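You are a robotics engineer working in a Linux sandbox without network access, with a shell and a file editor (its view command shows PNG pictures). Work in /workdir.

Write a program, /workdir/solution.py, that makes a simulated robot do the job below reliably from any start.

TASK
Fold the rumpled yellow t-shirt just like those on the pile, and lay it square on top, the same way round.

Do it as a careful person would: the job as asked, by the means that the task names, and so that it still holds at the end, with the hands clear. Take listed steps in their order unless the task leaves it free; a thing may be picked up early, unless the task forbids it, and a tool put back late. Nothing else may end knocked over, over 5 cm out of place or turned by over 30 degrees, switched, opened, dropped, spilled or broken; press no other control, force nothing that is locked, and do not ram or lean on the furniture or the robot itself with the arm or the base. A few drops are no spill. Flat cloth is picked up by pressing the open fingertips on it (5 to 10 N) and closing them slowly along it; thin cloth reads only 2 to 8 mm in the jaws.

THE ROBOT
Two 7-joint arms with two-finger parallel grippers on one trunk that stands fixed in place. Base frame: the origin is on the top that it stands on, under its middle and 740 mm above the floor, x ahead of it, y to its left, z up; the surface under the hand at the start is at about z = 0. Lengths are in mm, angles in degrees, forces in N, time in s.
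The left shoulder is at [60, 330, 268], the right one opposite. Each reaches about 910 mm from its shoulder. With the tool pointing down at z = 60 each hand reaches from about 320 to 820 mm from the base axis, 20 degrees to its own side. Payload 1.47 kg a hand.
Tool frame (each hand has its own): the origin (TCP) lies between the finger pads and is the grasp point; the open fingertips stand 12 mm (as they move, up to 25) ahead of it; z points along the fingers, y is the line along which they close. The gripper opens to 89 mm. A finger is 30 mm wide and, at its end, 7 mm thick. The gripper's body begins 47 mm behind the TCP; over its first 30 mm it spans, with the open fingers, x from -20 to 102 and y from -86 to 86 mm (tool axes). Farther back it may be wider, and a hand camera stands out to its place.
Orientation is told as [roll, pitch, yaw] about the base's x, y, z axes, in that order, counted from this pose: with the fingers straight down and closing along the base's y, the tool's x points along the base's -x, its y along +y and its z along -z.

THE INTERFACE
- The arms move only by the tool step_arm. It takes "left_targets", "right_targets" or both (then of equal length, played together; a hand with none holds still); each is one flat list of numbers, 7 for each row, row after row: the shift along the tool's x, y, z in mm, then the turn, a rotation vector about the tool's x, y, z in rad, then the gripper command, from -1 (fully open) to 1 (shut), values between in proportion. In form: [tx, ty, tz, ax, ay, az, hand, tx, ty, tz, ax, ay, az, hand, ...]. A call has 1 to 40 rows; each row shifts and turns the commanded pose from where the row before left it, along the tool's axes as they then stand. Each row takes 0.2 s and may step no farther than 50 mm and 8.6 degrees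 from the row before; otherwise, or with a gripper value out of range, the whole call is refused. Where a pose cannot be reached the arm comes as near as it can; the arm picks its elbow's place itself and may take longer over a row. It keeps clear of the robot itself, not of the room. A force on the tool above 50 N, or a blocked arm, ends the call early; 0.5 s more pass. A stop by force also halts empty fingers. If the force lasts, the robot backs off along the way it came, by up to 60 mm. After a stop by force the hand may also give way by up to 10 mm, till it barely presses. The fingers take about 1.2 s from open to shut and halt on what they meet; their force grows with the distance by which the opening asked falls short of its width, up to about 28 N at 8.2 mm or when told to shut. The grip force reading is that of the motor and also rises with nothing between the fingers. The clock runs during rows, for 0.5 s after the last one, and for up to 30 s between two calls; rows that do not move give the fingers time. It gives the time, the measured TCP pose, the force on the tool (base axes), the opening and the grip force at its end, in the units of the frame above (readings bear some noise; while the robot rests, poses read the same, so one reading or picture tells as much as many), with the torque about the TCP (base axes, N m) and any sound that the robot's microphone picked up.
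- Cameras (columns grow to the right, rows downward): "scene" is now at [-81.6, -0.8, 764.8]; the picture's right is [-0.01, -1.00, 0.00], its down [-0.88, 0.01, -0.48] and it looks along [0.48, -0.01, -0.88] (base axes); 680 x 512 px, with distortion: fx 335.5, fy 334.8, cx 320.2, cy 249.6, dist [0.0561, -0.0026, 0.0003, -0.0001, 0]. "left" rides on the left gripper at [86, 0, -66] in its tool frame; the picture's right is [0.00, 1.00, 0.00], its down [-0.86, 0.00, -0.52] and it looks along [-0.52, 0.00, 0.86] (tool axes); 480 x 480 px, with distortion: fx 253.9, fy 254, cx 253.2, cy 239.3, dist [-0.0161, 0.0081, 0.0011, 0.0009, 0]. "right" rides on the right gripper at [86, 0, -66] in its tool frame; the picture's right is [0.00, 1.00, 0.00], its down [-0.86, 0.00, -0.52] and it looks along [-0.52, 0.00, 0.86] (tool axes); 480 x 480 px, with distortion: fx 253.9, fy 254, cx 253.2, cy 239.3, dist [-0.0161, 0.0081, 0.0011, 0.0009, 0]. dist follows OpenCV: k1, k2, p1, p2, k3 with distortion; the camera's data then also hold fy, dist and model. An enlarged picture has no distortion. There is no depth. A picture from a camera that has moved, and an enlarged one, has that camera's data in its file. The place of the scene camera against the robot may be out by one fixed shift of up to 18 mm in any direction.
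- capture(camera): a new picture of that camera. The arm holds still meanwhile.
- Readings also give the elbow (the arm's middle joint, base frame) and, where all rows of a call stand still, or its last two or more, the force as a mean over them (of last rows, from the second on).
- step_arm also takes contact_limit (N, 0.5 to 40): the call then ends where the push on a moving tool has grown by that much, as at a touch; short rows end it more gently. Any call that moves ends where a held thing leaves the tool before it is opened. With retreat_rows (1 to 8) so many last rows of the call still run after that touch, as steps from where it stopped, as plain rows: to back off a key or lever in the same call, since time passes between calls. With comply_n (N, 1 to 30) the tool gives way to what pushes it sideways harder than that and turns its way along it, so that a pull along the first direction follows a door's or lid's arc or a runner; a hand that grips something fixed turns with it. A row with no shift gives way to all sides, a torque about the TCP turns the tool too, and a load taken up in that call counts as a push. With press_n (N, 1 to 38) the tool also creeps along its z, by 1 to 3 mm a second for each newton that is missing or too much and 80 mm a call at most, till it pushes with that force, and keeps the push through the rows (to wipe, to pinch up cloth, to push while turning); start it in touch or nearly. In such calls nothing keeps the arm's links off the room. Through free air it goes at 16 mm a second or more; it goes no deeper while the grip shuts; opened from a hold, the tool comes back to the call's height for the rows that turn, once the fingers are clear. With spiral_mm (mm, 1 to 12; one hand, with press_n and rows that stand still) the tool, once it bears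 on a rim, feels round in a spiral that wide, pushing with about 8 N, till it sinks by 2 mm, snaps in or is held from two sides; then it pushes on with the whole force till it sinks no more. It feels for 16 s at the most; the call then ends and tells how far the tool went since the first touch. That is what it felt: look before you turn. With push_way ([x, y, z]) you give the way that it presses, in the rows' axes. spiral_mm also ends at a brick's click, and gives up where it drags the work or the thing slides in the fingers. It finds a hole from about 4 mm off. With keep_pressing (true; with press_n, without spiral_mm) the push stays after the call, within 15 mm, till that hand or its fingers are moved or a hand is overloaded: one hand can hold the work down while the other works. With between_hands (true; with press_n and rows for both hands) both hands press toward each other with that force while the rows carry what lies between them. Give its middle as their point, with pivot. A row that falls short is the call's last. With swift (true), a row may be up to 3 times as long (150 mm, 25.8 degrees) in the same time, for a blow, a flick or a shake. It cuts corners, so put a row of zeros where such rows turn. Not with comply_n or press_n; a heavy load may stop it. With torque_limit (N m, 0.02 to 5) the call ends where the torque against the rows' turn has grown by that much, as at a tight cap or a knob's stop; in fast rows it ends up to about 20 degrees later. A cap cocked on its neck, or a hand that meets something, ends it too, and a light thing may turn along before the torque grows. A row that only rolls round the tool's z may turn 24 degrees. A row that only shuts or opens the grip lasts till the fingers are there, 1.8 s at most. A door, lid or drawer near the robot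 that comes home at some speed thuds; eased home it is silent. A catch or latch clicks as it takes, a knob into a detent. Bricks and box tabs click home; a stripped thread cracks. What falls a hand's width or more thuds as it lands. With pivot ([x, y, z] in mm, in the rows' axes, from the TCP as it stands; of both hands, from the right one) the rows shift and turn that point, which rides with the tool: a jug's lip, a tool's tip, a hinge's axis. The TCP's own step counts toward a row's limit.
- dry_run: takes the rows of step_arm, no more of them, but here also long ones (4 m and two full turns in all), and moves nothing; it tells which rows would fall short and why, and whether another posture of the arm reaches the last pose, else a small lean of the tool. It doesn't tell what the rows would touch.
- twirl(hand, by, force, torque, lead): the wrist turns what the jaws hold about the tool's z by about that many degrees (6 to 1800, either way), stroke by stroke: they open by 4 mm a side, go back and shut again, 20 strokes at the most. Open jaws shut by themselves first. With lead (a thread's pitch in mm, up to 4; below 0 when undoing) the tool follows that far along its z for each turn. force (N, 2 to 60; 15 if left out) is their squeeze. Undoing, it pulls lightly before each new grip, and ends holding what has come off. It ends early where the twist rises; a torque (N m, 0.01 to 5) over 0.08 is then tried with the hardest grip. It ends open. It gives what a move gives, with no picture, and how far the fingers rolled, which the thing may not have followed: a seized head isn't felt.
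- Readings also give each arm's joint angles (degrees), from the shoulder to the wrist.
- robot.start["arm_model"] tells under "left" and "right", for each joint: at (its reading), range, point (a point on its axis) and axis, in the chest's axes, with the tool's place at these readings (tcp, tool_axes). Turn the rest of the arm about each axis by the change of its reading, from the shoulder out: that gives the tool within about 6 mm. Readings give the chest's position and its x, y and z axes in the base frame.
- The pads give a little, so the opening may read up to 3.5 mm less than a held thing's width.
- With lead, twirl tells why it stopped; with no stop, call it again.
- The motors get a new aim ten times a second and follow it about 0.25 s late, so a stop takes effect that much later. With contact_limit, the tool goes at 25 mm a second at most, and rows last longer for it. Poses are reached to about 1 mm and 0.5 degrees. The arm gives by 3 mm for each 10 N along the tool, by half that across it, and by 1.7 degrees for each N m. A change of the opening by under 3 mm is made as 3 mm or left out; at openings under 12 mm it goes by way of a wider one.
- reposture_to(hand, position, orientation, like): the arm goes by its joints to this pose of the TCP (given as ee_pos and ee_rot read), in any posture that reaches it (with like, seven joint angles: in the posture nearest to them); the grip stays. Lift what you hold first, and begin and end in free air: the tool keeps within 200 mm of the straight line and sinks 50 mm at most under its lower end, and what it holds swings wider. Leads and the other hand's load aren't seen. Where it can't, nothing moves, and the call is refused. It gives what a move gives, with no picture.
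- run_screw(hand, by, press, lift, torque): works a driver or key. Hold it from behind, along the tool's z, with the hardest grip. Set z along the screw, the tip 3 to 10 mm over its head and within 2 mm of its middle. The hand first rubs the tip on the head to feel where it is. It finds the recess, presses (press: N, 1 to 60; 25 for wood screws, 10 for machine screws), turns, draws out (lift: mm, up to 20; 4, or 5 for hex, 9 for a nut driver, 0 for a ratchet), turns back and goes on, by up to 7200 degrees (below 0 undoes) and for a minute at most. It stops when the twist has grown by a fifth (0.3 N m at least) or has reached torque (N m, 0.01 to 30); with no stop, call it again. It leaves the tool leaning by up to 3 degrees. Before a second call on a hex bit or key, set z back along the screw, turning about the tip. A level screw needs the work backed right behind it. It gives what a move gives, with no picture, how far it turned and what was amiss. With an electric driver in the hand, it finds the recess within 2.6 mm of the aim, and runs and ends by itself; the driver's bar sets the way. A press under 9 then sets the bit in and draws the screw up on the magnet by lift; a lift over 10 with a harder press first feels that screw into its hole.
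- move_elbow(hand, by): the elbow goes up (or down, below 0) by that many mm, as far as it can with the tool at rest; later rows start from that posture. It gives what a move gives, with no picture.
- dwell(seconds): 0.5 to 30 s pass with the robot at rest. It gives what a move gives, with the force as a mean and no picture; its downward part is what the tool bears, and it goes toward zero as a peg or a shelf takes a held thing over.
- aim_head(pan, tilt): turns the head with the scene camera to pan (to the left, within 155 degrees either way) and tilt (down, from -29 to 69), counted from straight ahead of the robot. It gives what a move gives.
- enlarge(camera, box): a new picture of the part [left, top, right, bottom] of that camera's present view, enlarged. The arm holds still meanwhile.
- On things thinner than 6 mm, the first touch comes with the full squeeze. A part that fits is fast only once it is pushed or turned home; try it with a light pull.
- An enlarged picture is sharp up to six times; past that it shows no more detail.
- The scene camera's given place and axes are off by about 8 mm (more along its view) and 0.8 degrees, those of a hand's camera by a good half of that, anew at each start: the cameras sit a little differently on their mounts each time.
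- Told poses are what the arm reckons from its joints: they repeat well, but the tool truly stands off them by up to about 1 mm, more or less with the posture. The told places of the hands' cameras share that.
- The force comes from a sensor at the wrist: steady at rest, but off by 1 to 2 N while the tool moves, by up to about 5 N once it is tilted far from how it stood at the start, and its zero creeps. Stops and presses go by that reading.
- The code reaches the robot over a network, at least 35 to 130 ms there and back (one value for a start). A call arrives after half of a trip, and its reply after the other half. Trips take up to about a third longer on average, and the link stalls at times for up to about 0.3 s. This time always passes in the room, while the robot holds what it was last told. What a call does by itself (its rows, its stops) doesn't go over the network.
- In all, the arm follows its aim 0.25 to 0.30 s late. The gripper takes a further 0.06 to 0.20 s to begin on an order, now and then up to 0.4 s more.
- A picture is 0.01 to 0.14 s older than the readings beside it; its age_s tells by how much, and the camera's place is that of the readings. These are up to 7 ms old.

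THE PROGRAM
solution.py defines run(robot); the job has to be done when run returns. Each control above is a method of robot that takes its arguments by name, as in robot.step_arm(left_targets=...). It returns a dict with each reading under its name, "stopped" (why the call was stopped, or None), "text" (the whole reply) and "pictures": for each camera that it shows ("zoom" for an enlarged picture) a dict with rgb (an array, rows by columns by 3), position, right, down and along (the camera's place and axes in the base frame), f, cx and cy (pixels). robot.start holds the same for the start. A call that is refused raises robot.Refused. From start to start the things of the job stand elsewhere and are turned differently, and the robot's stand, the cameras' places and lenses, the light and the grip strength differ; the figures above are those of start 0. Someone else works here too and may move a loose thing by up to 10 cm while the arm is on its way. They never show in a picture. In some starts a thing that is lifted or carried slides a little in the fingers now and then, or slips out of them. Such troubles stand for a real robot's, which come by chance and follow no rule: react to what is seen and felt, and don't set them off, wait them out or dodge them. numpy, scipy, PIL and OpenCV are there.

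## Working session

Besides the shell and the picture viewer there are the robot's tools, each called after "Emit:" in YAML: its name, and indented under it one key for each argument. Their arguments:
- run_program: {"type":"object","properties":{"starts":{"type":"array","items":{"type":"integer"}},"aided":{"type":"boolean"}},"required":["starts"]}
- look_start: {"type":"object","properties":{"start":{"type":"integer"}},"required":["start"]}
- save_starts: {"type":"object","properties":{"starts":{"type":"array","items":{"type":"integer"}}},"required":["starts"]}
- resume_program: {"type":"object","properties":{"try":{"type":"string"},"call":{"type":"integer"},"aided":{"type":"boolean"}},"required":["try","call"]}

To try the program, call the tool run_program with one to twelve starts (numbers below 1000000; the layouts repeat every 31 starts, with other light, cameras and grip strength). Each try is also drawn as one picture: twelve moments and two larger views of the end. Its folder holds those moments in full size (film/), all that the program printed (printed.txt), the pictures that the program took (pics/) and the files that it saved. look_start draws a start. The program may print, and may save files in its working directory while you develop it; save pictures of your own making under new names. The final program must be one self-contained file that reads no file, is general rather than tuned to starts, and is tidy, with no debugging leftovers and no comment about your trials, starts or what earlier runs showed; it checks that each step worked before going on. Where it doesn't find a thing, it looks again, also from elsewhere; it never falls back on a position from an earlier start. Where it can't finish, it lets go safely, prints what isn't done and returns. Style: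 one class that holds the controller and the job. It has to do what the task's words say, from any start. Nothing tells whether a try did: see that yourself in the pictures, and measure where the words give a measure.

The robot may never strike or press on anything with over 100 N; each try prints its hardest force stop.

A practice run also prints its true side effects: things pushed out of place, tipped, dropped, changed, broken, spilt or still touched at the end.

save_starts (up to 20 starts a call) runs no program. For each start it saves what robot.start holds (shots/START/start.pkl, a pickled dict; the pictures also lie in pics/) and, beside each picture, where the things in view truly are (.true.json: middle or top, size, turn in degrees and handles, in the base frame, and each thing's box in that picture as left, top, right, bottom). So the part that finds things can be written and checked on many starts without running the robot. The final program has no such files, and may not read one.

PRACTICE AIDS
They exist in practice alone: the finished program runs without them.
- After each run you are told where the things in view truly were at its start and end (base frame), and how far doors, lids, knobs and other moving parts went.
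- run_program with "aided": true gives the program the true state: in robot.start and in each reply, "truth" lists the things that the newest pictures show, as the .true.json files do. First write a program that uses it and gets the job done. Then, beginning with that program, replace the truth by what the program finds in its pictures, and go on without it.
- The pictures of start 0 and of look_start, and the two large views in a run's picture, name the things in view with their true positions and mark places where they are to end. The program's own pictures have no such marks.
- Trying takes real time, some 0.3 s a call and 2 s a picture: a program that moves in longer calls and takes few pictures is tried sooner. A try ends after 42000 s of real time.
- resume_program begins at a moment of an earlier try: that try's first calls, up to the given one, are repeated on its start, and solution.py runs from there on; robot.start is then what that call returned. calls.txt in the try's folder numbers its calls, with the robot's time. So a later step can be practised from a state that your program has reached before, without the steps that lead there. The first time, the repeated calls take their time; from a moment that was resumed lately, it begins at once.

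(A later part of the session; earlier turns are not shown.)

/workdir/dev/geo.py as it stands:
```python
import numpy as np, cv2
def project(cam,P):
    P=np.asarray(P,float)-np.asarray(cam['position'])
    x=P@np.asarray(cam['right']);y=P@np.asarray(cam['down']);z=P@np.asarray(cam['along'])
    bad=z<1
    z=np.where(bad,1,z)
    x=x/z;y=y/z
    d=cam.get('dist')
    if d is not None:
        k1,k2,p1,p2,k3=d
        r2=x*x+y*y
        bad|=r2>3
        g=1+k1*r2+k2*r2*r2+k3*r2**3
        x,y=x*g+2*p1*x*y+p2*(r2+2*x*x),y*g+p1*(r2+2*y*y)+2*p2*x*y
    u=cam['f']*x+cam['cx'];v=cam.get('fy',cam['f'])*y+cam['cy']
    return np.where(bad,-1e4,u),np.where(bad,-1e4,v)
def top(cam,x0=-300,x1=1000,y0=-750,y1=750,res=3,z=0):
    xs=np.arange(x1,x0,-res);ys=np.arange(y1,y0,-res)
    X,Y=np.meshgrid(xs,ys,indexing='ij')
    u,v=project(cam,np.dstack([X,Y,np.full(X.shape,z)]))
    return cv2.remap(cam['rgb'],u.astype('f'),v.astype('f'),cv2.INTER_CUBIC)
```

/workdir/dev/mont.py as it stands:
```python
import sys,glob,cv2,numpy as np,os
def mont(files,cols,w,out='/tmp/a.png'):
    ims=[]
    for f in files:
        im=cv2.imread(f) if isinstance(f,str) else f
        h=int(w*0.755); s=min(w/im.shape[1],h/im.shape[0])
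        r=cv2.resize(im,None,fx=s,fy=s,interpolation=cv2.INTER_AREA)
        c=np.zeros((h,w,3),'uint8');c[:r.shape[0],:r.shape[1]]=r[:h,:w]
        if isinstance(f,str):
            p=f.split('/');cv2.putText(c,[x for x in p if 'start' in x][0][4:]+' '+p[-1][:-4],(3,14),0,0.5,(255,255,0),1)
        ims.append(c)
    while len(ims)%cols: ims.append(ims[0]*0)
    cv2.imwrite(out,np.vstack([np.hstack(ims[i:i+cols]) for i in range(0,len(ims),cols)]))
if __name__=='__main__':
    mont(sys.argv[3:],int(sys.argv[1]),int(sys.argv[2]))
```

```bash
cd /workdir; sed -n 290,540p dev/job.py; cat dev/log.py dev/exp.py
```

```text
                and not self.lookup(hidden, tip[0] + 10 * unit(tip[1]))]
        if not tips:
            raise Lost("no corner of the shirt lies free")
        guesses = [np.r_[placed(-corner, tip, a), a] for tip, direction, _ in tips[:6]
                   for _, corner, facing in CORNERS for a in direction - facing + np.arange(-18, 19, 6)]
        shirt, matched = self.match_shirt(cloth, guesses, (frame[:2], frame[2] + 180))
        free = {"hem": [], "sleeve": [], "cuff": []}
        for kind, corner, facing in CORNERS if matched > 180 else ():
            free[kind] += [tip[:2] for tip in tips if length(placed(corner, shirt[:2], shirt[2]) - tip[0]) < 30
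                           and abs(wrap(shirt[2] + facing - tip[1])) < 35][:1]
        free["any"] = [max(tips, key=lambda tip: local(tip[0], frame[:2], frame[2])[0] - tip[2])[:2]]
        height = {hand: local(self.pose[hand][:2], shirt[:2], shirt[2])[0] for hand in HANDS}
        self.note("match", shirt.round(), round(matched), {k: len(v) for k, v in free.items()}, height)
        return free, min(HANDS, key=height.get)

    def take_hem(self):
        """Change grips on the crumpled shirt until each hand holds a corner of its hem."""
        on_hem = set()
        for _ in range(5):
            free, lower = self.drape(self.hold_up()[0])
            hand = OTHER[next(iter(on_hem))] if on_hem else lower
            if len(free["hem"]) == 2:
                corners = dict(zip(HANDS, sorted(free["hem"], key=lambda corner: -corner[0][1])))
                on_hem = set(HANDS)
            elif free["hem"]:
                corners = {hand: free["hem"][0]}
                on_hem.add(hand)
            else:
                corners = {hand: (free["sleeve"] or free["any"])[0]}
            self.release(corners)
            self.take_corners(corners)
            if len(on_hem) == 2:
                return
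        raise Lost("the shirt's hem did not come free")

    def lay_flat(self):
        """Lay the shirt, held by its hem, on its face. Returns its frame, its mask and whether it lies well."""
        drop, face_near = self.hold_up()
        if not (235 < self.span() < 350 and drop > 370):
            raise Lost("the hands do not hold the hem's corners")
        frame = self.place_to_fold(face_near)[0]
        start = placed([14, 0], frame[:2], frame[2])
        self.lay(np.r_[start, frame[2]], frame[2] + (90 if face_near else -90), SHIRT_DROP, SHIRT_DROP + 15,
                 40 if face_near else -40)
        self.release()
        self.park()
        cloth, daisy = self.look(placed(SHIRT, frame[:2], frame[2]))
        guesses = [np.r_[placed([x, y], frame[:2], frame[2]), frame[2] + a]
                   for x in (-20, 0, 20) for y in (-20, 0, 20) for a in (-5, 0, 5)]
        shirt, matched = self.match_shirt(cloth, guesses)
        trunk = [[s, t] for s in range(12, 400, 12) for t in range(-110, 111, 10)]
        covered = self.lookup(cloth, placed(trunk, shirt[:2], shirt[2])).mean()
        self.note("flat", shirt.round(), round(matched), round(covered, 3), daisy.sum() * CELL ** 2)
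        return shirt, cloth, covered > 0.96 and matched > 700 and daisy.sum() * CELL ** 2 < 1500

    def spread(self):
        """Get the shirt to lie flat on its face. Returns its frame and its mask."""
        self.draw_out()
        self.take_hem()
        for _ in range(2):
            shirt, cloth, well = self.lay_flat()
            if well:
                return shirt, cloth
            corners = sorted((self.corner(cloth, shirt, [0, 159 * side], 135 * side) for side in (1, -1)),
                             key=lambda corner: -corner[0][1])
            self.take_corners(dict(zip(HANDS, corners)))
        raise Lost("the shirt does not lie flat")

    # --------------------------------------------------------------- folding

    def corner(self, cloth, shirt, near, facing, reach=70):
        """The point of the cloth, close to a point of the shirt's frame, that lies farthest in a direction."""
        points = local(self.outline(cloth), shirt[:2], shirt[2])
        score = points @ unit(facing) - 2 * np.maximum(length(points - near) - reach, 0)
        return placed(points[score > score.max() - 3].mean(0), shirt[:2], shirt[2]), shirt[2] + facing

    def flap(self, hand, grip, point, way, radius, short, lean, floor=20, aside=0):
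        """The path on which a hand turns cloth over, from point along way, about a crease that is radius away."""
        path = [grip]
        for along, height, share in ((0.4, 0.55, 0.3), (0.95, 0.8, 0.6), (1.5, 0.55, 0.9), (2, 0, 1)):
            place = point + along * (radius - short / 2) * unit(way)
            tilt = (1 - share) * grip[4:6] + share * (aside - lean * unit(way))
            path.append(self.tip_pose(hand, place, max(height * (radius - short / 2), floor), grip[3], tilt))
        return path

    def turn_over(self, paths):
        self.pinch({hand: path[0] for hand, path in paths.items()})
        self.travel({hand: path[1:] for hand, path in paths.items()}, 30)
        self.check_hold(paths)
        self.release(paths, 40)
        self.park(paths)

    def fold_side(self, shirt, cloth, side):
        """Turn one side of the shirt over its back, by the hem's corner and the sleeve."""
        way = shirt[2] - 90 * side
        corners = [self.corner(cloth, shirt, [0, 159 * side], 135 * side),
                   self.corner(cloth, shirt, [320, 220 * side], 75 * side, 110)]
        plans = []
        for order in (HANDS, HANDS[::-1]):
            options = {}
            for hand, (tip, direction) in zip(order, corners):
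                point = tip - 20 * unit(direction)
                radius = side * local(point, shirt[:2], shirt[2])[1] - SIDE_CREASE
                options[hand] = [self.flap(hand, grip, point, way, radius, 16, lean)
                                 for grip in self.grips(hand, tip, direction) for lean in (20,)]
            plans.append(self.choose(options))
        cost, paths = min(plans, key=lambda plan: plan[0])
        self.note("side", side, round(cost), [local(c[0], shirt[:2], shirt[2]).round() for c in corners])
        self.turn_over(paths)

    def edges(self, cloth, shirt, stations):
        """The cloth's right and left edges at each distance from the hem."""
        across = np.arange(-300, 301.0)
        inside = self.lookup(cloth, placed(np.stack(np.meshgrid(stations, across, indexing="ij"), -1), shirt[:2], shirt[2])) > 0.5
        return across[inside.argmax(1)], across[::-1][inside[:, ::-1].argmax(1)]

    def fold_sides(self, shirt, cloth):
        """Fold both sides in. Returns the frame and the width of the strip."""
        for side in (1, -1):
            self.fold_side(shirt, cloth, side)
            cloth, _ = self.look(placed(SHIRT, shirt[:2], shirt[2]))
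            stations = np.arange(30.0, 391, 30)
            right, left = self.edges(cloth, shirt, stations)
            self.note("edges", right, left)
        slope, offset = np.polyfit(stations, (left + right) / 2, 1)
        strip = np.r_[placed([0, offset], shirt[:2], shirt[2]), shirt[2] + np.degrees(slope)]
        points = local(self.grid[cloth], strip[:2], strip[2])
        strip[:2] = placed([np.percentile(points[:, 0], 1.5) - 6, 0], strip[:2], strip[2])
        self.note("strip", strip.round(1), "length", np.ptp(points[:, 0]), "width", left - right)
        return strip, cloth

    def fold_in_half(self, strip, cloth):
        """Turn the strip's hem over onto its shoulders."""
        crease = np.percentile(local(self.grid[cloth], strip[:2], strip[2])[:, 0], 99.8) - (PILE_SIZE[0] - 8)
        options = {}
        for hand in HANDS:
            side = SIDE[hand] if abs(wrap(strip[2])) < 90 else -SIDE[hand]
            tip, direction = self.corner(cloth, strip, [0, SIDE_CREASE * side], 135 * side)
            outward = side * unit(strip[2] + 90)
            if self.half == "A":
                point = tip - 20 * unit(direction)
                grips = self.grips(hand, tip, direction, leans=(22,))
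            else:
                heading = strip[2] + side * (90 if self.half == "B" else 45)
                point = tip - 16 * outward + (12 if self.half == "B" else 16) * unit(strip[2])
                grips = [self.tip_pose(hand, point, 10, h, -14 * unit(heading), 44) for h in self.headings(hand, point, heading)]
            radius = crease - local(point, strip[:2], strip[2])[0]
            options[hand] = [self.flap(hand, grip, point, strip[2], radius, 24, 30, 28, -(20 if self.half == "A" else 14) * outward)
                             for grip in grips]
        cost, paths = self.choose(options)
        self.note("half", round(cost), radius)
        self.turn_over(paths)
        return self.measure_bundle(strip)

    def measure_bundle(self, frame):
        """The middle and direction of the folded shirt on the table, and its length and width."""
        cloth, _ = self.look(placed([[s, t] for s in (200, 450) for t in (-110, 110)], frame[:2], frame[2]))
        points = self.grid[cloth]
        direction = min(frame[2] + np.arange(-20, 21), key=lambda a: np.ptp(np.percentile(
            local(points, 0, a), [2, 98], axis=0), axis=0).prod())
        low, high = np.percentile(local(points, 0, direction), [1, 99], axis=0)
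        bundle = np.r_[placed((low + high) / 2, 0, direction), direction]
        self.note("bundle", bundle.round(1), (high - low).round())
        return bundle, high - low

    # -------------------------------------------------------------- stacking

    def stack(self, bundle, size):
        """Lift the bundle by its fold, turn its face up and draw it onto the pile."""
        if not self.locate_pile():
            raise GiveUp("the pile is no longer in sight")
        hand = self.carrier()
        point = placed([-size[0] / 2 + self.bite, 0], bundle[:2], bundle[2])
        top = self.pile[3] + 8
        start = placed([PILE_SIZE[0] / 2 + 30, 0], self.pile[:2], self.pile[2])
        end = placed([-PILE_SIZE[0] / 2 + 14, 0], self.pile[:2], self.pile[2])
        options = []
        for heading in self.headings(hand, point, bundle[2] + self.across):
            grip = self.tip_pose(hand, point, 20, heading, self.tilt * unit(bundle[2]), 60)
            for turn in wrap(self.pile[2] - bundle[2] - 180) + np.array([-360, 0, 360]):
                lean = self.end_lean * unit(self.pile[2])
                options.append([grip, self.tip_pose(hand, point + 60 * unit(bundle[2]), 120, heading),
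                                self.tip_pose(hand, point + 110 * unit(bundle[2]), 270, heading),
                                self.tip_pose(hand, start, top + size[0] + 50, heading + turn),
                                self.tip_pose(hand, start, top + size[0] - 10, heading + turn),
                                self.tip_pose(hand, (start + end) / 2, top + size[0] / 2, heading + turn, lean / 2),
                                self.tip_pose(hand, end, top + 14, heading + turn, lean)])
        cost, paths = self.choose({hand: options})
        path = paths[hand]
        self.note("stack", hand, round(cost), np.round(path))
        self.closing = (1, 1, 1, 1, 0.8, 0.6, 0.4, 0.2, 0, 0, 0)
        self.pinch({hand: path[0]}, sweep=self.sweep * unit(bundle[2]))
        self.travel({hand: path[1:3]}, 36)
        self.check_hold([hand])
        self.zoom(at_height(path[2][:2] + 200 * unit(np.arange(0, 360, 45)), np.array([0, 300] * 4)))
        self.travel({hand: [self.goal(hand, z=path[3][2]), path[3]]}, 46)
        self.check_hold([hand])
        self.zoom(at_height(start + 200 * unit(np.arange(0, 360, 45)), np.array([0, 300] * 4)))
        self.travel({hand: path[4:]}, 22)
        self.check_hold([hand])
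        self.zoom(at_height(self.pile[:2] + 220 * unit(np.arange(0, 360, 45)), top))
        self.release([hand], 55)
        self.park([hand])
        picture = self.zoom(at_height(self.pile[:2] + 220 * unit(np.arange(0, 360, 45)), top))
        self.note("pile picture", picture)
        self.note("laid", self.find_pile(picture, self.pile[3] + 20), self.pile)

    bite = 16
    tilt = 8
    across = 90
    sweep = 0
    half = 'B'
    end_lean = 36

    # ------------------------------------------------------------------- job

    def prepare(self):
        for hand in HANDS:
            self.set_posture(hand)
        self.reading = self.robot.aim_head(pan=0, tilt=52)
        self.capture()
        self.calibrate()
        self.move({hand: self.parked(hand) for hand in HANDS}, 100)
        self.find_table(self.capture())
        if not self.locate_pile():
            raise GiveUp("the pile is not in sight")

    def work(self):
        self.prepare()
        for _ in range(self.attempts):
            try:
                strip, cloth = self.fold_sides(*self.spread())
                self.stack(*self.fold_in_half(strip, cloth))
                return
            except Lost as trouble:
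                print(f"Starting over: {trouble}.")
                self.put_down()
        raise GiveUp("the shirt could not be folded")

    attempts = 3

    def run(self):
        try:
            self.work()
        except GiveUp as reason:
            print(f"The shirt is not folded on the pile: {reason}.")


import time,builtins,pickle
_log=open('log.txt','w')
def print(*a):
    builtins.print(*a,file=_log); _log.flush()
class Timeout(Exception): pass
class Logged(ShirtFolder):
    shots=0
    limit=300
    def truth(s):
        T=s.reading.get('truth') or []
        T=[x for x in T if x['name']=='daisy t-shirt']
        return T[0] if T else None
    def note(s,*w):
        if w[0]=='move':
            L=s.reading
            print(f"t={L['clock']} {w[2] or ''} rows={len(next(iter(w[1].values())))} {'STOP '+L['stopped'][:90] if L['stopped'] else ''}")
            for h,p in w[1].items():
                print('    ',h[0],np.round(p[-1]).astype(int).tolist(),'at',L[h+'_ee_pos'],'miss',round(s.miss[h],1),'F',L[h+'_wrist_force'],'w',L[h+'_gripper_width'],L[h+'_finger_force'],'q',np.round(L[h+'_joint angles']).astype(int).tolist())
            if L['clock']>s.limit: raise Timeout()
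        elif w[0]=='zoom':
            t=s.truth()
            print('zoom',(t.get('own_corners'),t.get('neck'),t.get('lies_open')) if t else '')
        elif w[0] in('look','pile picture'):
            s.shots+=1; name=f"{'L' if w[0]=='look' else 'P'}{s.shots:02d}"; print('dump',name); s.dump(name,pic=w[1])
        else: print(*w)
    def dump(s,name,**k):
        pickle.dump(dict(k,err=s.camera_error,wood=s.wood,pile=s.pile,pose=dict(s.pose),truth=s.truth(),reading={a:b for a,b in s.reading.items() if a!='pictures'},scene={a:(b if a!='rgb' else b[:,:,:1]*0) for a,b in s.scene.items()},table=s.table.astype('f2')),open(name+'.pkl','wb'))


PILES=np.array([[280, -265], [518, -266], [302, -238], [302, -350], [274, -212], [318, -359], [515, -295], [328, -267], [305, 484], [390, -361], [645, 103], [331, 433], [261, -313], [280, -408], [367, -277], [303, 436], [301, -444], [391, 372], [320, -341], [280, -205], [373, -374], [396, -252], [283, -331], [379, 208], [321, -415], [331, -249], [293, -505], [380, -116], [403, -310], [399, -183], [367, -325]])
ORDER=[13,16,15,22,30,25,8,2,7,23,4,18]
class Exp(Logged):
    attempts=2
    limit=270
    def prepare(s):
        super().prepare()
        k=int(np.argmin(length(PILES-s.pile[:2]))); k=ORDER.index(k) if k in ORDER else k
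        s.half='BAC'[k%3]
        s.bite,s.sweep,s.across,s.tilt=[(-3,25,90,8),(10,25,90,8),(16,0,90,8),(16,0,0,0)][k%4]
        print('variant',k,s.half,s.bite,s.sweep,s.across)
def run(robot):
    import traceback
    try: Exp(robot).run()
    except Timeout: print('TIMEOUT')
    except Exception: print(traceback.format_exc())
```

View /workdir/start0/pics/000_scene.png

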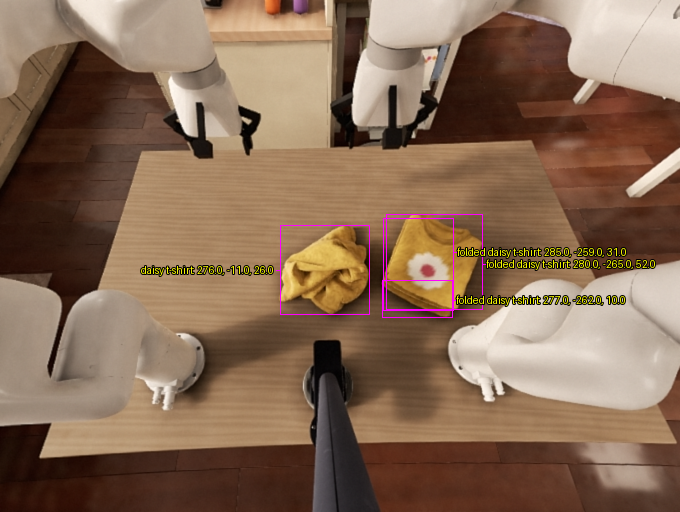

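```bash
cd /workdir; cat dev/pics.py; ls runs/009_start30 runs/009_start30/pics | head -100; cat runs/009_start30/calls.txt | cut -c1-150 | tail -75
```

```text
import sys,glob
sys.path.insert(0,'/workdir/dev')
from mont import mont
# usage: pics.py RUN starts(comma) slice cols width
run,st,sl,cols,w=sys.argv[1:6]
F=[]
for s in st.split(','):
    f=sorted(glob.glob(f'/workdir/runs/{run}_start{s}/pics/*zoom.png'))
    F+=eval('f['+sl+']') if ':' in sl else [f[i] for i in eval('['+sl+']') if -len(f)<=i<len(f)]
mont(F,int(cols),int(w))
runs/009_start30:
L02.pkl
L03.pkl
L04.pkl
L05.pkl
L06.pkl
L07.pkl
L08.pkl
L09.pkl
L10.pkl
L11.pkl
L12.pkl
L13.pkl
P01.pkl
calls.txt
film
film.png
log.txt
pics
printed.txt
solution.py

runs/009_start30/pics:
000_left.json
000_left.png
000_right.json
000_right.png
000_scene.json
000_scene.png
005_scene.json
005_scene.png
007_zoom.json
007_zoom.png
009_zoom.json
009_zoom.png
012_zoom.json
012_zoom.png
014_scene.json
014_scene.png
015_scene.json
015_scene.png
016_zoom.json
016_zoom.png
017_scene.json
017_scene.png
018_zoom.json
018_zoom.png
025_zoom.json
025_zoom.png
032_zoom.json
032_zoom.png
034_zoom.json
034_zoom.png
043_zoom.json
043_zoom.png
046_zoom.json
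046_zoom.png
055_zoom.json
055_zoom.png
060_zoom.json
060_zoom.png
067_zoom.json
067_zoom.png
072_scene.json
072_scene.png
073_zoom.json
073_zoom.png
080_zoom.json
080_zoom.png
086_zoom.json
086_zoom.png
089_zoom.json
089_zoom.png
096_zoom.json
096_zoom.png
099_zoom.json
099_zoom.png
106_zoom.json
106_zoom.png
111_zoom.json
111_zoom.png
118_zoom.json
118_zoom.png
125_zoom.json
125_zoom.png
27 55.8 s step_arm
28 55.9 s enlarge
29 57.7 s step_arm
30 60.6 s step_arm
31 69.1 s step_arm
32 71.8 s step_arm
33 74.2 s step_arm
34 74.3 s enlarge
35 79.3 s step_arm
36 79.4 s enlarge
37 81.3 s step_arm
38 84.4 s step_arm
39 92.4 s step_arm
40 96.2 s step_arm
41 98.4 s step_arm
42 98.6 s enlarge
43 104.9 s step_arm
44 106.6 s step_arm
45 109.4 s step_arm
46 109.5 s enlarge
47 112.0 s step_arm
48 115.3 s step_arm
49 118.4 s step_arm
50 120.4 s step_arm
51 120.5 s enlarge
52 123.9 s step_arm
53 125.5 s step_arm
54 128.1 s step_arm
55 128.7 s capture
56 128.9 s enlarge
57 131.9 s step_arm
58 135.4 s step_arm
59 139.9 s step_arm
60 143.4 s step_arm
61 143.6 s enlarge
62 146.0 s step_arm
63 150.4 s step_arm
64 153.9 s step_arm
65 157.4 s step_arm
66 157.6 s enlarge
67 162.8 s step_arm
68 162.9 s enlarge
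69 165.5 s step_arm
70 168.0 s step_arm
71 177.9 s step_arm
72 180.5 s step_arm
73 183.5 s step_arm
74 183.7 s enlarge
75 188.9 s step_arm
76 189.1 s enlarge
77 190.9 s step_arm
78 193.6 s step_arm
79 202.2 s step_arm
80 204.8 s step_arm
81 207.0 s step_arm
82 207.1 s enlarge
83 213.9 s step_arm
84 215.6 s step_arm
85 218.6 s step_arm
86 218.7 s enlarge
87 221.8 s step_arm
88 230.3 s step_arm
89 232.6 s step_arm
90 234.0 s step_arm
91 236.9 s step_arm
92 237.0 s enlarge
93 240.7 s step_arm
94 250.0 s step_arm
95 252.3 s step_arm
96 253.7 s step_arm
97 256.6 s step_arm
98 256.8 s enlarge
99 260.0 s step_arm
100 268.1 s step_arm
101 273.5 s step_arm
```

```bash
cd /workdir; cat dev/mock.py; cat dev/mock2.py; cat dev/ld.py; cat dev/kin.py
```

```text
"""crude offline stand-in for the robot: for catching logic / reach bugs only"""
import numpy as np,cv2,pickle,json,sys,os
from scipy.spatial.transform import Rotation as Rot
from scipy.spatial import Delaunay
import kin
from geo import project
HALF=np.array([[0,0],[0,150],[270,146],[255,205],[355,232],[402,150],[430,62],[412,0]],float)
if os.path.exists('/workdir/dev/half.npy'): HALF=np.load('/workdir/dev/half.npy')
POLY=np.vstack([HALF[1:],HALF[-2:0:-1]*[1,-1]])
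def mesh(h=26):
    B=[]
    for a,b in zip(POLY,np.roll(POLY,-1,0)):
        n=max(1,int(round(np.linalg.norm(b-a)/h))); B+=[a+(b-a)*k/n for k in range(n)]
    c=POLY.astype('f')
    I=[(x,y+(h/2 if i%2 else 0)) for i,x in enumerate(np.arange(0,460,h*.87)) for y in np.arange(-260,261,h)]
    V=np.array(B+[p for p in I if cv2.pointPolygonTest(c,tuple(map(float,p)),True)>h*.55])
    T=Delaunay(V).simplices
    T=np.array([t for t in T if cv2.pointPolygonTest(c,tuple(map(float,V[t].mean(0))),True)>1])
    E={}
    for t in T:
        for k in range(3): E.setdefault(tuple(sorted((t[k],t[k-1]))),[]).append(t[k-2])
    return V,T,np.array(list(E)),np.array([v for v in E.values() if len(v)==2])
def layouts():
    return pickle.load(open('/workdir/dev/layouts.pkl','rb'))
class Refused(Exception): pass
class Mock:
    Refused=Refused
    def __init__(s,start,out=None,flat=None):
        s.out=out; s.n=0; s.clock=0; s.rng=np.random.default_rng(start); s.issues=[]
        st=pickle.load(open(f'/workdir/shots/{start%31}/start.pkl','rb')); L=layouts()[start%31]
        s.tablepoly,s.pile,heap=L['table'],L['pile'].copy(),L['heap']
        s.cam={k:v for k,v in st['pictures']['scene'].items() if k!='rgb'}
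        s.err=np.r_[s.rng.normal(0,7,3),s.rng.normal(0,.008,3)]
        s.q={h:np.array(st[h+'_joint angles']) for h in('left','right')}
        s.cmd={h:kin.fk(h,s.q[h])[:2] for h in s.q}; s.cur=dict(s.cmd); s.w={h:88.8 for h in s.q}; s.held={h:None for h in s.q}; s.F={h:np.zeros(3) for h in s.q}
        s.V,s.T,s.E,s.B=mesh(); V=s.V
        s.rest=np.linalg.norm(V[s.E[:,0]]-V[s.E[:,1]],axis=1); s.brest=np.linalg.norm(V[s.B[:,0]]-V[s.B[:,1]],axis=1)
        s.A=np.zeros((len(V),len(s.E)),'f'); s.A[s.E[:,0],np.arange(len(s.E))]=1; s.A[s.E[:,1],np.arange(len(s.E))]=-1
        from scipy.sparse import csr_matrix
        s.A=csr_matrix(s.A)
        s.key=[np.argmin(np.linalg.norm(V-p,axis=1)) for p in(HALF[1],HALF[1]*[1,-1],HALF[4],HALF[4]*[1,-1],HALF[-1])]
        s.land=np.zeros(len(V))
        from scipy.sparse.csgraph import shortest_path
        s.G=np.linalg.norm(V[:,None]-V,axis=-1)
        if flat is None:
            U=V-[215,0]; tri=lambda x,a:np.abs((x-a)%(4*a)-2*a)-a
            X=np.c_[tri(U[:,0]+.3*U[:,1],85),tri(U[:,1]-.2*U[:,0]+20,80)]; X[:,0]+=np.maximum(0,40-s.G[s.key[4]]*.6)*np.sign(X[s.key[4],0])
            a=np.arctan2(*(heap[1]-heap[0])[::-1])-np.arctan2(*X[s.key[4]][::-1])
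            X=X@np.array([[np.cos(a),np.sin(a)],[-np.sin(a),np.cos(a)]])+heap[0]; s.awake=0
        else:
            a=np.radians(flat[2]); X=((V-[215,0])*[1,-1])@np.array([[np.cos(a),np.sin(a)],[-np.sin(a),np.cos(a)]])+flat[:2]; s.awake=0
        s.X=np.c_[X,np.full(len(V),2.)]; s.vel=s.X*0
        s.start=s.reading(); s.start['pictures']={'scene':s.render(s.cam)}; s.start['arm_model']=st['arm_model']
    def floor(s,X):
        a=np.radians(s.pile[2]); d=(X[:,:2]-s.pile[:2])@np.array([[np.cos(a),-np.sin(a)],[np.sin(a),np.cos(a)]])
        return np.where((abs(d[:,0])<112)&(abs(d[:,1])<92)&(X[:,2]>40),64,2.)
    def sim(s,old,dur):
        s.clock+=dur
        if any(v is not None for v in s.held.values()): s.awake=1.
        if s.awake<=0: return
        s.awake-=dur; n=int(round(dur/.01)); dt=.01
        for k in range(n):
            t=(k+1)/n; s.vel[:,2]-=9810*dt*.6; s.vel*=.96; P=s.X+s.vel*dt; pins=[]
            fl=s.floor(s.X)
            for h,v in s.held.items():
                if v is not None:
                    p=old[h][0]*(1-t)+s.cur[h][0]*t; R=old[h][1]*(1-t)+s.cur[h][1]*t
                    pins.append((v[0],p+v[1]@R.T))
            touch=P[:,2]<=fl; P[touch,:2]=s.X[touch,:2]; base=P.copy()
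            for it in range(14):
                d=P[s.E[:,0]]-P[s.E[:,1]]; l=np.sqrt((d*d).sum(1))+1e-6
                c=(l-s.rest)/l; c=np.where(c<0,c*.3,c)
                P-=.33*(s.A@(d*c[:,None]))
                for i,x in pins:
                    if it%4==1:
                        d=P-x[0]; l=np.linalg.norm(d,axis=1)+1e-6; P=x[0]+d*np.minimum(1,(s.G[i[0]]*1.01+8)/l)[:,None]
                    P[i]=x
                P[:,2]=np.maximum(P[:,2],fl)
            on=P[:,2]<=fl+.01
            for i,x in pins: on[i]=False
            m=P[on,:2]-s.X[on,:2]; l=np.linalg.norm(m,axis=1,keepdims=True)+1e-9; P[on,:2]=s.X[on,:2]+m*np.maximum(0,1-.5/l)
            s.land[P[:,2]>fl+15]=s.clock+t*dur
            s.vel=(P-s.X)/dt; s.vel[on]*=.3; s.X=P
    def truth(s):
        K=np.round(s.X[s.key]).tolist()
        return [{'name':'daisy t-shirt','centre':np.round(s.X.mean(0)).tolist(),'own_corners':K[:4],'neck':K[4],'lies_open':0},{'name':'folded daisy t-shirt','centre':[*s.pile[:2],52],'yaw':s.pile[2]-90}]
    def reading(s,stopped=None):
        r={'stopped':stopped,'text':'','pictures':{},'clock':round(s.clock,1),'truth':s.truth()}
        for h in s.q:
            p,R=s.cur[h]
            r.update({h+'_ee_pos':np.round(p,1).tolist(),h+'_ee_rot':Rot.from_matrix(R@kin.R0).as_euler('xyz',degrees=True).tolist(),h+'_wrist_force':s.F[h].tolist(),h+'_gripper_width':round(s.w[h],1),h+'_finger_force':0,h+'_joint angles':s.q[h].tolist(),h+'_elbow':kin.fk(h,s.q[h])[3][3].tolist()})
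        return r
    def issue(s,*a): s.issues.append(a); print('MOCK!',round(s.clock,1),*a)
    def step_arm(s,left_targets=None,right_targets=None,swift=False,contact_limit=None,press_n=None,**kw):
        A={h:np.array(v,float).reshape(-1,7) for h,v in(('left',left_targets),('right',right_targets)) if v is not None}
        k=3 if swift else 1
        assert len({len(a) for a in A.values()})==1
        for h,a in A.items():
            if not 1<=len(a)<=40 or np.linalg.norm(a[:,:3],axis=1).max()>50*k or np.degrees(np.linalg.norm(a[:,3:6],axis=1).max())>8.6*k or abs(a[:,6]).max()>1 or not np.isfinite(a).all(): raise Refused('rows '+str(a))
        stop=None; short=set()
        for i in range(len(a)):
            old=dict(s.cur)
            for h,a in A.items():
                p,R=s.cmd[h]; p,R=p+R@a[i,:3],R@Rot.from_rotvec(a[i,3:6]).as_matrix()
                s.F[h]=np.zeros(3)
                if press_n: p=np.r_[p[:2],s.floor(np.array([[*p[:2],100.]]))[0]+24]; s.F[h]=np.array([0,0,press_n*1.])
                s.cmd[h]=p,R
                q=s.q[h].copy(); q[2]*=.85; q,e,an=kin.ik(h,p,R,q,25); s.q[h]=q
                if e>3 or an>2:
                    if h not in short: s.issue('short',h,np.round(p),round(e),round(an),np.round(q))
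                    short.add(h); s.cur[h]=kin.fk(h,q)[:2]
                else: s.cur[h]=p,R
                p,R=s.cur[h]; w=(1-a[i,6])*44.4; d=(s.X-p)@R
                if p[2]<20: s.issue('low',h,p)
                if contact_limit and p[2]-24<s.floor(np.array([[*p[:2],100.]]))[0]+1: stop='touch'
                if w<5 and s.w[h]>=5 and s.held[h] is None:
                    j=np.flatnonzero((abs(d[:,0])<20)&(abs(d[:,1])<24)&(d[:,2]<36)&(d[:,2]>-30))
                    if len(j): j=j[np.argsort(np.linalg.norm(d[j,:2],axis=1))]; s.held[h]=j,d[j]*[1,.6,1]
                if w>=8: s.held[h]=None
                s.w[h]=max(w,4 if s.held[h] is not None else 0)
            if all(v is not None for v in s.held.values()):
                over=np.linalg.norm(s.cur['left'][0]-s.cur['right'][0])-s.G[np.ix_(s.held['left'][0],s.held['right'][0])].min()-15
                if over>0 and contact_limit: stop='taut'
                if over>75: s.issue('overstretched',round(over))
            s.sim(old,.2)
            if s.check: s.check(s)
            if stop: break
        for h in short: s.cmd[h]=s.cur[h]
        s.sim(s.cur,.5); s.clock+=.1
        return s.reading(stop)
    check=None
    def dwell(s,seconds): s.sim(s.cur,seconds); return s.reading()
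    def reposture_to(s,hand,position,orientation,like):
        s.cmd[hand]=s.cur[hand]=np.array(position,float),kin.rpy(*orientation); s.q[hand]=kin.ik(hand,*s.cur[hand],like)[0]; s.clock+=3; return s.reading()
    def aim_head(s,pan,tilt):
        R=Rot.from_euler('ZY',[pan,tilt],degrees=True).as_matrix()
        s.cam.update(along=R[:,0],right=-R[:,1],down=-R[:,2],position=np.array([-70,0,775.])); return s.reading()
    def render(s,cam):
        c=dict(cam); R=Rot.from_rotvec(s.err[3:]); c['position']=cam['position']+s.err[:3]
        for k in('right','down','along'): c[k]=R.apply(cam[k])
        im=np.zeros((512,680,3),'uint8'); im[:]=(80,42,30); items=[]
        def px(P): return np.round(np.clip(np.stack(project(c,P),-1),-5000,5000)*16).astype('int32')
        def poly(P,col,hull=False):
            p=px(P); cv2.fillPoly(im,[cv2.convexHull(p) if hull else p],col,cv2.LINE_AA,4)
        T=np.vstack([np.linspace(a,b,12) for a,b in zip(s.tablepoly,np.roll(s.tablepoly,-1,0))]); poly(np.c_[T,np.zeros(len(T))],(160,128,98))
        a=np.radians(s.pile[2]); M=np.array([[np.cos(a),np.sin(a)],[-np.sin(a),np.cos(a)]])
        O=np.array([[-.5,-.5],[.43,-.5],[.5,-.3],[.5,.3],[.43,.5],[-.5,.5]])*[216,175]@M+s.pile[:2]
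        poly(np.vstack([np.c_[O,[z]*6] for z in(8,55)]),(190,145,48),True)
        ring=np.c_[np.cos(t:=np.linspace(0,6.28,20)),np.sin(t)]
        for r,col in((52,(205,200,190)),(17,(175,60,70))): poly(np.c_[(ring*r+[-46,0])@M+s.pile[:2],[55]*20],col)
        X=s.X; N=np.cross(X[s.T[:,1]]-X[s.T[:,0]],X[s.T[:,2]]-X[s.T[:,0]]); C=X[s.T].mean(1); front=((c['position']-C)*N).sum(1)>0
        U=s.V[s.T].mean(1); r=np.linalg.norm(U-[290,0],axis=1); P=px(X)
        for i in range(len(s.T)):
            col=(190,145,48)
            if front[i] and r[i]<52: col=(205,200,190) if r[i]>17 else (175,60,70)
            items.append((np.linalg.norm(C[i]-c['position']) if C[i,2]>75 else 5000-s.land[s.T[i]].mean(),P[s.T[i]],col))
        for h in s.q:
            p,R=s.cur[h]; Pj=kin.fk(h,s.q[h])[3]; w=s.w[h]/2
            box=lambda lo,hi:p+np.array([[x,y,z] for x in(lo[0],hi[0]) for y in(lo[1],hi[1]) for z in(lo[2],hi[2])])@R.T
            for lo,hi,col in(((-15,w,-47),(15,w+7,24.5),(20,20,20)),((-15,-w-7,-47),(15,-w,24.5),(20,20,20)),((-28,-40,-230),(28,40,-47),(200,200,200)),((72,-15,-85),(100,15,-55),(20,20,20))):
                b=box(lo,hi); items.append((np.linalg.norm(b.mean(0)-c['position']),cv2.convexHull(px(b)),col))
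            for a,b in((p-247*R[:,2],Pj[4]),(Pj[4],Pj[3]),(Pj[3],Pj[0]),(Pj[0],Pj[0]*[1,1,0])):
                for x in np.linspace(a,b,9):
                    if (x-c['position'])@c['along']>120: items.append((np.linalg.norm(x-c['position']),px(x+52*(ring[:,:1]*c['right']+ring[:,1:]*c['down'])),(200,200,200)))
        for d,p,col in sorted(items,key=lambda t:-t[0]): cv2.fillPoly(im,[p],col,cv2.LINE_8,4)
        s.n+=1
        if s.out: cv2.imwrite(f'{s.out}/{s.n:03d}.png',im[...,::-1])
        return dict(cam,rgb=im)
    def capture(s,camera):
        r=s.reading(); r['pictures']={camera:s.render(s.cam)}; return r
    def enlarge(s,camera,box):
        assert box[0]>=0 and box[1]>=0 and box[2]<=680 and box[3]<=512 and box[2]>box[0] and box[3]>box[1],box
        k=min(680/(box[2]-box[0]),512/(box[3]-box[1])); c={a:b for a,b in s.cam.items() if a not in('dist','fy')}
        c.update(f=c['f']*k,cx=340+(c['cx']-(box[0]+box[2])/2)*k,cy=256+(c['cy']-(box[1]+box[3])/2)*k)
        r=s.reading(); r['pictures']={'zoom':s.render(c)}; return r
if __name__=='__main__':
    import shutil,runpy,time
    for st in map(int,sys.argv[1:]):
        out=f'/tmp/mock/start{st}'; shutil.rmtree(out,ignore_errors=True); os.makedirs(out); os.chdir(out)
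        m=Mock(st,out); t=time.time(); runpy.run_path('/workdir/solution.py')['run'](m)
        print('== start',st,'clock',round(m.clock),'issues',len(m.issues),'real',round(time.time()-t))
"""later stages only: the flat shirt is put where the planner wants it"""
import sys,os,shutil,time,numpy as np,traceback
import mock,kin
for a in sys.argv[1:]:
    st=int(a.rstrip('n')); far=not a.endswith('n')
    out=f'/tmp/mock/start{a}'; shutil.rmtree(out,ignore_errors=True); os.makedirs(out); os.chdir(out)
    G={}; exec(open('/workdir/solution.py').read(),G)
    m=mock.Mock(st,out); s=G['Exp'](m); gaps=[]
    try:
        s.prepare(); F=s.place_to_fold(far)[0]
        def put():
            m.X=np.c_[G['placed'](m.V*[1,-1],F[:2],F[2]),np.full(len(m.V),2.)]; m.vel=m.X*0
        put()
        cloth,d=s.look(); sh,_=s.match_shirt(cloth,[F])
        corners=sorted((s.corner(cloth,sh,[0,159*k],135*k) for k in(1,-1)),key=lambda c:-c[0][1])
        s.take_corners(dict(zip(G['HANDS'],corners)))
        s.see_hanging=lambda a,b:(450,3000*far)
        s.lay_flat(); put(); cloth,d=s.look(); sh,_=s.match_shirt(cloth,[F])
        strip,cloth=s.fold_sides(sh,cloth)
        V=m.V.copy(); V[:,1]=np.where(abs(V[:,1])>90,np.sign(V[:,1])*180-V[:,1],V[:,1])
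        m.X=np.c_[G['placed'](V*[1,-1],F[:2],F[2]),np.full(len(m.V),2.)]; cloth,d=s.look()
        s.fold_in_half(F,cloth)
        V[:,0]=218+abs(V[:,0]-218); m.X=np.c_[G['placed'](V*[1,-1],F[:2],F[2]),np.full(len(m.V),2.)]
        s.stack(*s.measure_bundle(F))
    except Exception as e: print(traceback.format_exc().splitlines()[-1] if isinstance(e,G['Lost']) else traceback.format_exc())
    print('==',a,'clock',round(m.clock),'issues',len(m.issues),[l.split()[:4 if l[1]!='a' else 2] for l in open('log.txt') if l.split() and l.split()[0] in('side','half','stack')])
import pickle,numpy as np,cv2,sys
sys.path.insert(0,'/workdir/dev')
from core import *
class R: pass
def load(f,cls=ShirtFolder):
    d=pickle.load(open(f,'rb')); r=R(); r.start=dict(d['reading'],pictures={'scene':d['scene']})
    s=cls(r); s.camera_error=d['err']; s.wood=d['wood']; s.pile=d['pile']; s.pose=d['pose']; s.table=d['table'].astype(float)
    return s,d
def top(s,pic,c,half=300,z=4,k=1.5,ang=0):
    u,v=np.meshgrid(np.arange(half,-half,-1/k),np.arange(half,-half,-1/k),indexing='ij')
    P=placed(np.stack([u,v],-1),np.array(c,float),ang); im=np.ascontiguousarray(s.resample(pic,at_height(P,z))[...,::-1])
    def px(p):
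        q=np.asarray(p,float)[...,:2]-c; return np.round(np.stack([half-q@unit(ang+90),half-q@unit(ang)],-1)*k).astype(int)
    return im,px
import numpy as np,pickle
from scipy.spatial.transform import Rotation as Rot
R0=np.diag([-1.,1,-1])
def rpy(r,p,y): return Rot.from_euler('xyz',[r,p,y],degrees=True).as_matrix()@R0
M=pickle.load(open('/workdir/shots/0/start.pkl','rb'))['arm_model']
CH=np.array([0,0,268.])
def rod(a,t):
    K=np.array([[0,-a[2],a[1]],[a[2],0,-a[0]],[-a[1],a[0],0]]);return np.eye(3)+np.sin(t)*K+(1-np.cos(t))*K@K
def fk(h,q):
    m=M[h];R=np.eye(3);t=np.zeros(3);A=[];P=[]
    for a,p,d in zip(np.array(m['axis']),np.array(m['point']),np.radians(np.array(q)-m['at'])):
        a=a/np.linalg.norm(a)
        A.append(R@a);P.append(R@p+t+CH);Q=rod(a,d)
        t=t+R@(p-Q@p);R=R@Q
    return R@m['tcp']+t+CH,R@np.array(m['tool_axes']).T,np.array(A),np.array(P)
def ik(h,p,R,q,it=60):
    q=np.array(q,float);lo,hi=np.array(M[h]['range']).T
    for i in range(it):
        x,Q,A,P=fk(h,q)
        e=np.r_[(p-x)/300,Rot.from_matrix(R@Q.T).as_rotvec()]
        if np.abs(e).max()<1e-3:break
        J=np.vstack([np.cross(A,x-P).T/300,A.T])
        w=np.ones(7)
        for k in range(2):
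            dq=np.degrees(w*((J*w).T@np.linalg.solve((J*w)@(J*w).T+1e-3*np.eye(6),e)))
            w=np.where(((q>=hi-1)&(dq>0))|((q<=lo+1)&(dq<0)),0,w)
        dq*=min(1,10/max(np.abs(dq).max(),1e-9))
        q=np.clip(q+dq,lo+1,hi-1)
    x,Q,A,P=fk(h,q)
    return q,np.linalg.norm(x-p),np.degrees(Rot.from_matrix(R@Q.T).magnitude())
if __name__=='__main__':
    q0=M['left']['at']
    print(fk('left',[96.8, -8.0, -38.6, 137.7, -6.9, 49.0, -116.9])[0])
    for pitch,yaw in((0,0),(-30,-30),(-60,-30),(-90,-30)):
      print(pitch,yaw,'max z at rows x, cols y')
      for x in(250,350,450,550,650):
        row=[]
        for y in(300,150,0,-150,-300):
            best=-1;q=q0
            for z in range(20,1100,40):
                q,e,a=ik('left',np.array([x,y,z]),rpy(0,pitch,yaw),q)
                if e<2 and a<1:best=z
            row.append(best)
        print(x,row)
```

```bash
cd /workdir; python3 dev/pics.py 009 30 -9: 3 520; cat runs/009_start30/printed.txt | head -40; grep -n "^flat\|^place\|^hanging\|^edges\|^strip" runs/009_start30/log.txt runs/009_start8/log.txt runs/009_start18/log.txt | cut -c1-220
```

```text
runs/009_start30/log.txt:32:place [280.  96.   0.] 94 [ 53.  50.  44. 126.  80. 132. 111.]
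runs/009_start30/log.txt:34:place [220. -12.   8.] 126 [ 37.  44. 279.  69. 102.  39.  52.  61.  52. 167.]
runs/009_start30/log.txt:35:place [664.  84. 180.] 1588 [ 42.  42.  85.  36.  18.  36.  36.  40.  21. 134.]
runs/009_start30/log.txt:43:place [388.  60. -90.] 36 [ 45.  78. 123. 112.]
runs/009_start30/log.txt:62:hanging 459 243.0 0
runs/009_start30/log.txt:63:place [280. 108.   0.] 117 [ 66.  50.  49. 193. 113. 184. 158.]
runs/009_start30/log.txt:84:hanging 448 315.0 0
runs/009_start30/log.txt:85:place [280.  96.   0.] 94 [ 54.  50.  44. 142.  87. 140. 119.]
runs/009_start30/log.txt:106:hanging 304 441.0 2538
runs/009_start30/log.txt:107:place [220. -12.   8.] 126 [ 37.  44. 279.  69. 102.  39.  52.  61.  52. 167.]
runs/009_start30/log.txt:119:flat [237. -61.  10.] 3 0.865 0.0
runs/009_start30/log.txt:134:hanging 260 357.0 1773
runs/009_start30/log.txt:145:place [220. -12.   8.] 126 [ 37.  44. 279.  69. 102.  39.  52.  61.  52. 167.]
runs/009_start30/log.txt:146:place [664.  84. 180.] 1588 [ 42.  42.  85.  36.  18.  36.  36.  40.  21. 134.]
runs/009_start30/log.txt:154:place [388.  60. -90.] 36 [ 45.  78. 123. 112.]
runs/009_start30/log.txt:173:hanging 524 306.0 0
runs/009_start30/log.txt:174:place [268. 132.   0.] 174 [ 55.  48.  47. 162.  81. 151. 132.]
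runs/009_start30/log.txt:195:hanging 527 333.0 0
runs/009_start30/log.txt:196:place [268. 132.   0.] 174 [ 51.  48.  45. 134.  69. 136. 118.]
runs/009_start30/log.txt:220:hanging 316 456.0 0
runs/009_start30/log.txt:221:place [664.  84. 180.] 1588 [ 42.  42.  85.  36.  18.  36.  36.  40.  21. 134.]
runs/009_start30/log.txt:233:flat [669.  98. 175.] 739 0.997 0.0
runs/009_start30/log.txt:252:edges [-149. -150. -152. -153. -155. -158. -160. -162. -180. -188. -190. -170.
runs/009_start30/log.txt:272:edges [-66. -70. -69. -71. -68. -64. -59. -53. -50. -48. -53. -47. -48.] [89. 78. 78. 83. 85. 81. 80. 81. 79. 74. 72. 71. 67.]
runs/009_start30/log.txt:273:strip [667.7  91.7 176.2] length 456.94092829915473 width [155. 148. 147. 154. 153. 145. 139. 134. 129. 122. 125. 118. 115.]
runs/009_start8/log.txt:32:place [256.   0.   0.] 0 [118.  53.  53. 126. 126. 140. 140.]
runs/009_start8/log.txt:34:place [232.   0.   0.] 0 [ 88.  86. 355.  95.  73.  53.  95.  73.  53. 167.]
runs/009_start8/log.txt:35:place [640.   0. 180.] 0 [110.  99.  90.  93.  66.  53.  93.  66.  51. 180.]
runs/009_start8/log.txt:43:place [316.   0. -90.] 0 [86. 61. 46. 59.]
runs/009_start8/log.txt:62:hanging 446 228.0 0
runs/009_start8/log.txt:63:place [256.   0.   0.] 0 [118.  53.  53. 169. 169. 193. 193.]
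runs/009_start8/log.txt:87:hanging 323 450.0 0
runs/009_start8/log.txt:88:place [640.   0. 180.] 0 [110.  99.  90.  93.  66.  53.  93.  66.  51. 180.]
runs/009_start8/log.txt:100:flat [642.  -7. 172.] 279 0.823 0.0
runs/009_start8/log.txt:115:hanging 333 453.0 0
runs/009_start8/log.txt:116:place [640.   0. 180.] 0 [110.  99.  90.  93.  66.  53.  93.  66.  51. 180.]
runs/009_start8/log.txt:128:flat [638.  -3. 172.] 194 0.824 0.0
runs/009_start8/log.txt:143:place [232.   0.   0.] 0 [ 88.  86. 355.  95.  73.  53.  95.  73.  53. 167.]
runs/009_start8/log.txt:144:place [640.   0. 180.] 0 [110.  99.  90.  93.  66.  53.  93.  66.  51. 180.]
runs/009_start8/log.txt:152:place [316.   0. -90.] 0 [86. 61. 46. 59.]
runs/009_start8/log.txt:171:hanging 539 315.0 0
runs/009_start8/log.txt:172:place [352.   0.   0.] 0 [102.  47.  96.  86.  86.  95.  95.]
runs/009_start8/log.txt:193:hanging 532 339.0 0
runs/009_start8/log.txt:194:place [340.   0.   0.] 0 [100.  45. 100.  80.  80.  88.  88.]
runs/009_start8/log.txt:218:hanging 316 471.0 0
runs/009_start8/log.txt:219:place [640.   0. 180.] 0 [110.  99.  90.  93.  66.  53.  93.  66.  51. 180.]
runs/009_start8/log.txt:231:flat [644.   0. 173.] 693 0.997 0.0
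runs/009_start8/log.txt:246:hanging 310 447.0 0
runs/009_start8/log.txt:247:place [640.   0. 180.] 0 [110.  99.  90.  93.  66.  53.  93.  66.  51. 180.]
runs/009_start8/log.txt:259:flat [652.  -4. 178.] 691 0.983 0.0
runs/009_start18/log.txt:32:place [244.  84. -10.] 121 [ 45.  55.  64.  68.  68. 129. 170.]
runs/009_start18/log.txt:34:place [160.  24.  24.] 3767 [ 26.  26. 390.  14. 192.  10.  34.  43.  26. 153.]
runs/009_start18/log.txt:35:place [580.  36. 180.] 6872 [ 28.  28.  38.  22.   8.  22.  22.  -1.  12. 189.]
runs/009_start18/log.txt:43:place [316.   0.  90.] 0 [86. 61. 46. 59.]
runs/009_start18/log.txt:62:hanging 438 273.0 0
runs/009_start18/log.txt:63:place [280.  96.   0.] 108 [ 77.  51.  41.  84.  84. 167. 142.]
runs/009_start18/log.txt:84:hanging 427 300.0 0
runs/009_start18/log.txt:85:place [280.  96.   0.] 92 [ 58.  51.  45.  58.  58. 150. 126.]
runs/009_start18/log.txt:106:hanging 280 453.0 27
runs/009_start18/log.txt:107:place [148.   0.   0.] 669 [ 40.  28.  28.  40.  40. 120. 120.]
runs/009_start18/log.txt:128:hanging 432 345.0 6669
runs/009_start18/log.txt:129:place [232.  72. -10.] 105 [ 43.  45.  61.  66.  66. 127. 168.]
runs/009_start18/log.txt:150:hanging 544 267.0 0
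runs/009_start18/log.txt:151:place [256. 144.   0.] 208 [ 68.  44.  47. 116.  97. 179. 159.]
runs/009_start18/log.txt:172:place [160.  24.  24.] 3767 [ 26.  26. 390.  14. 192.  10.  34.  43.  26. 153.]
runs/009_start18/log.txt:173:place [580.  36. 180.] 6872 [ 28.  28.  38.  22.   8.  22.  22.  -1.  12. 189.]
runs/009_start18/log.txt:181:place [340.  48. -90.] 23 [49. 89. 74. 75.]
runs/009_start18/log.txt:200:hanging 502 279.0 0
runs/009_start18/log.txt:201:place [268. 108. -10.] 167 [ 47.  83.  53.  94.  94. 146. 187.]
runs/009_start18/log.txt:222:hanging 512 342.0 0
runs/009_start18/log.txt:223:place [232. 108. -10.] 167 [ 44.  48.  56.  68.  68. 130. 174.]
runs/009_start18/log.txt:247:hanging 300 450.0 72
runs/009_start18/log.txt:248:place [580.  36. 180.] 6872 [ 28.  28.  38.  22.   8.  22.  22.  -1.  12. 189.]
runs/009_start18/log.txt:260:flat [584.  40. 182.] 670 0.995 0.0
```

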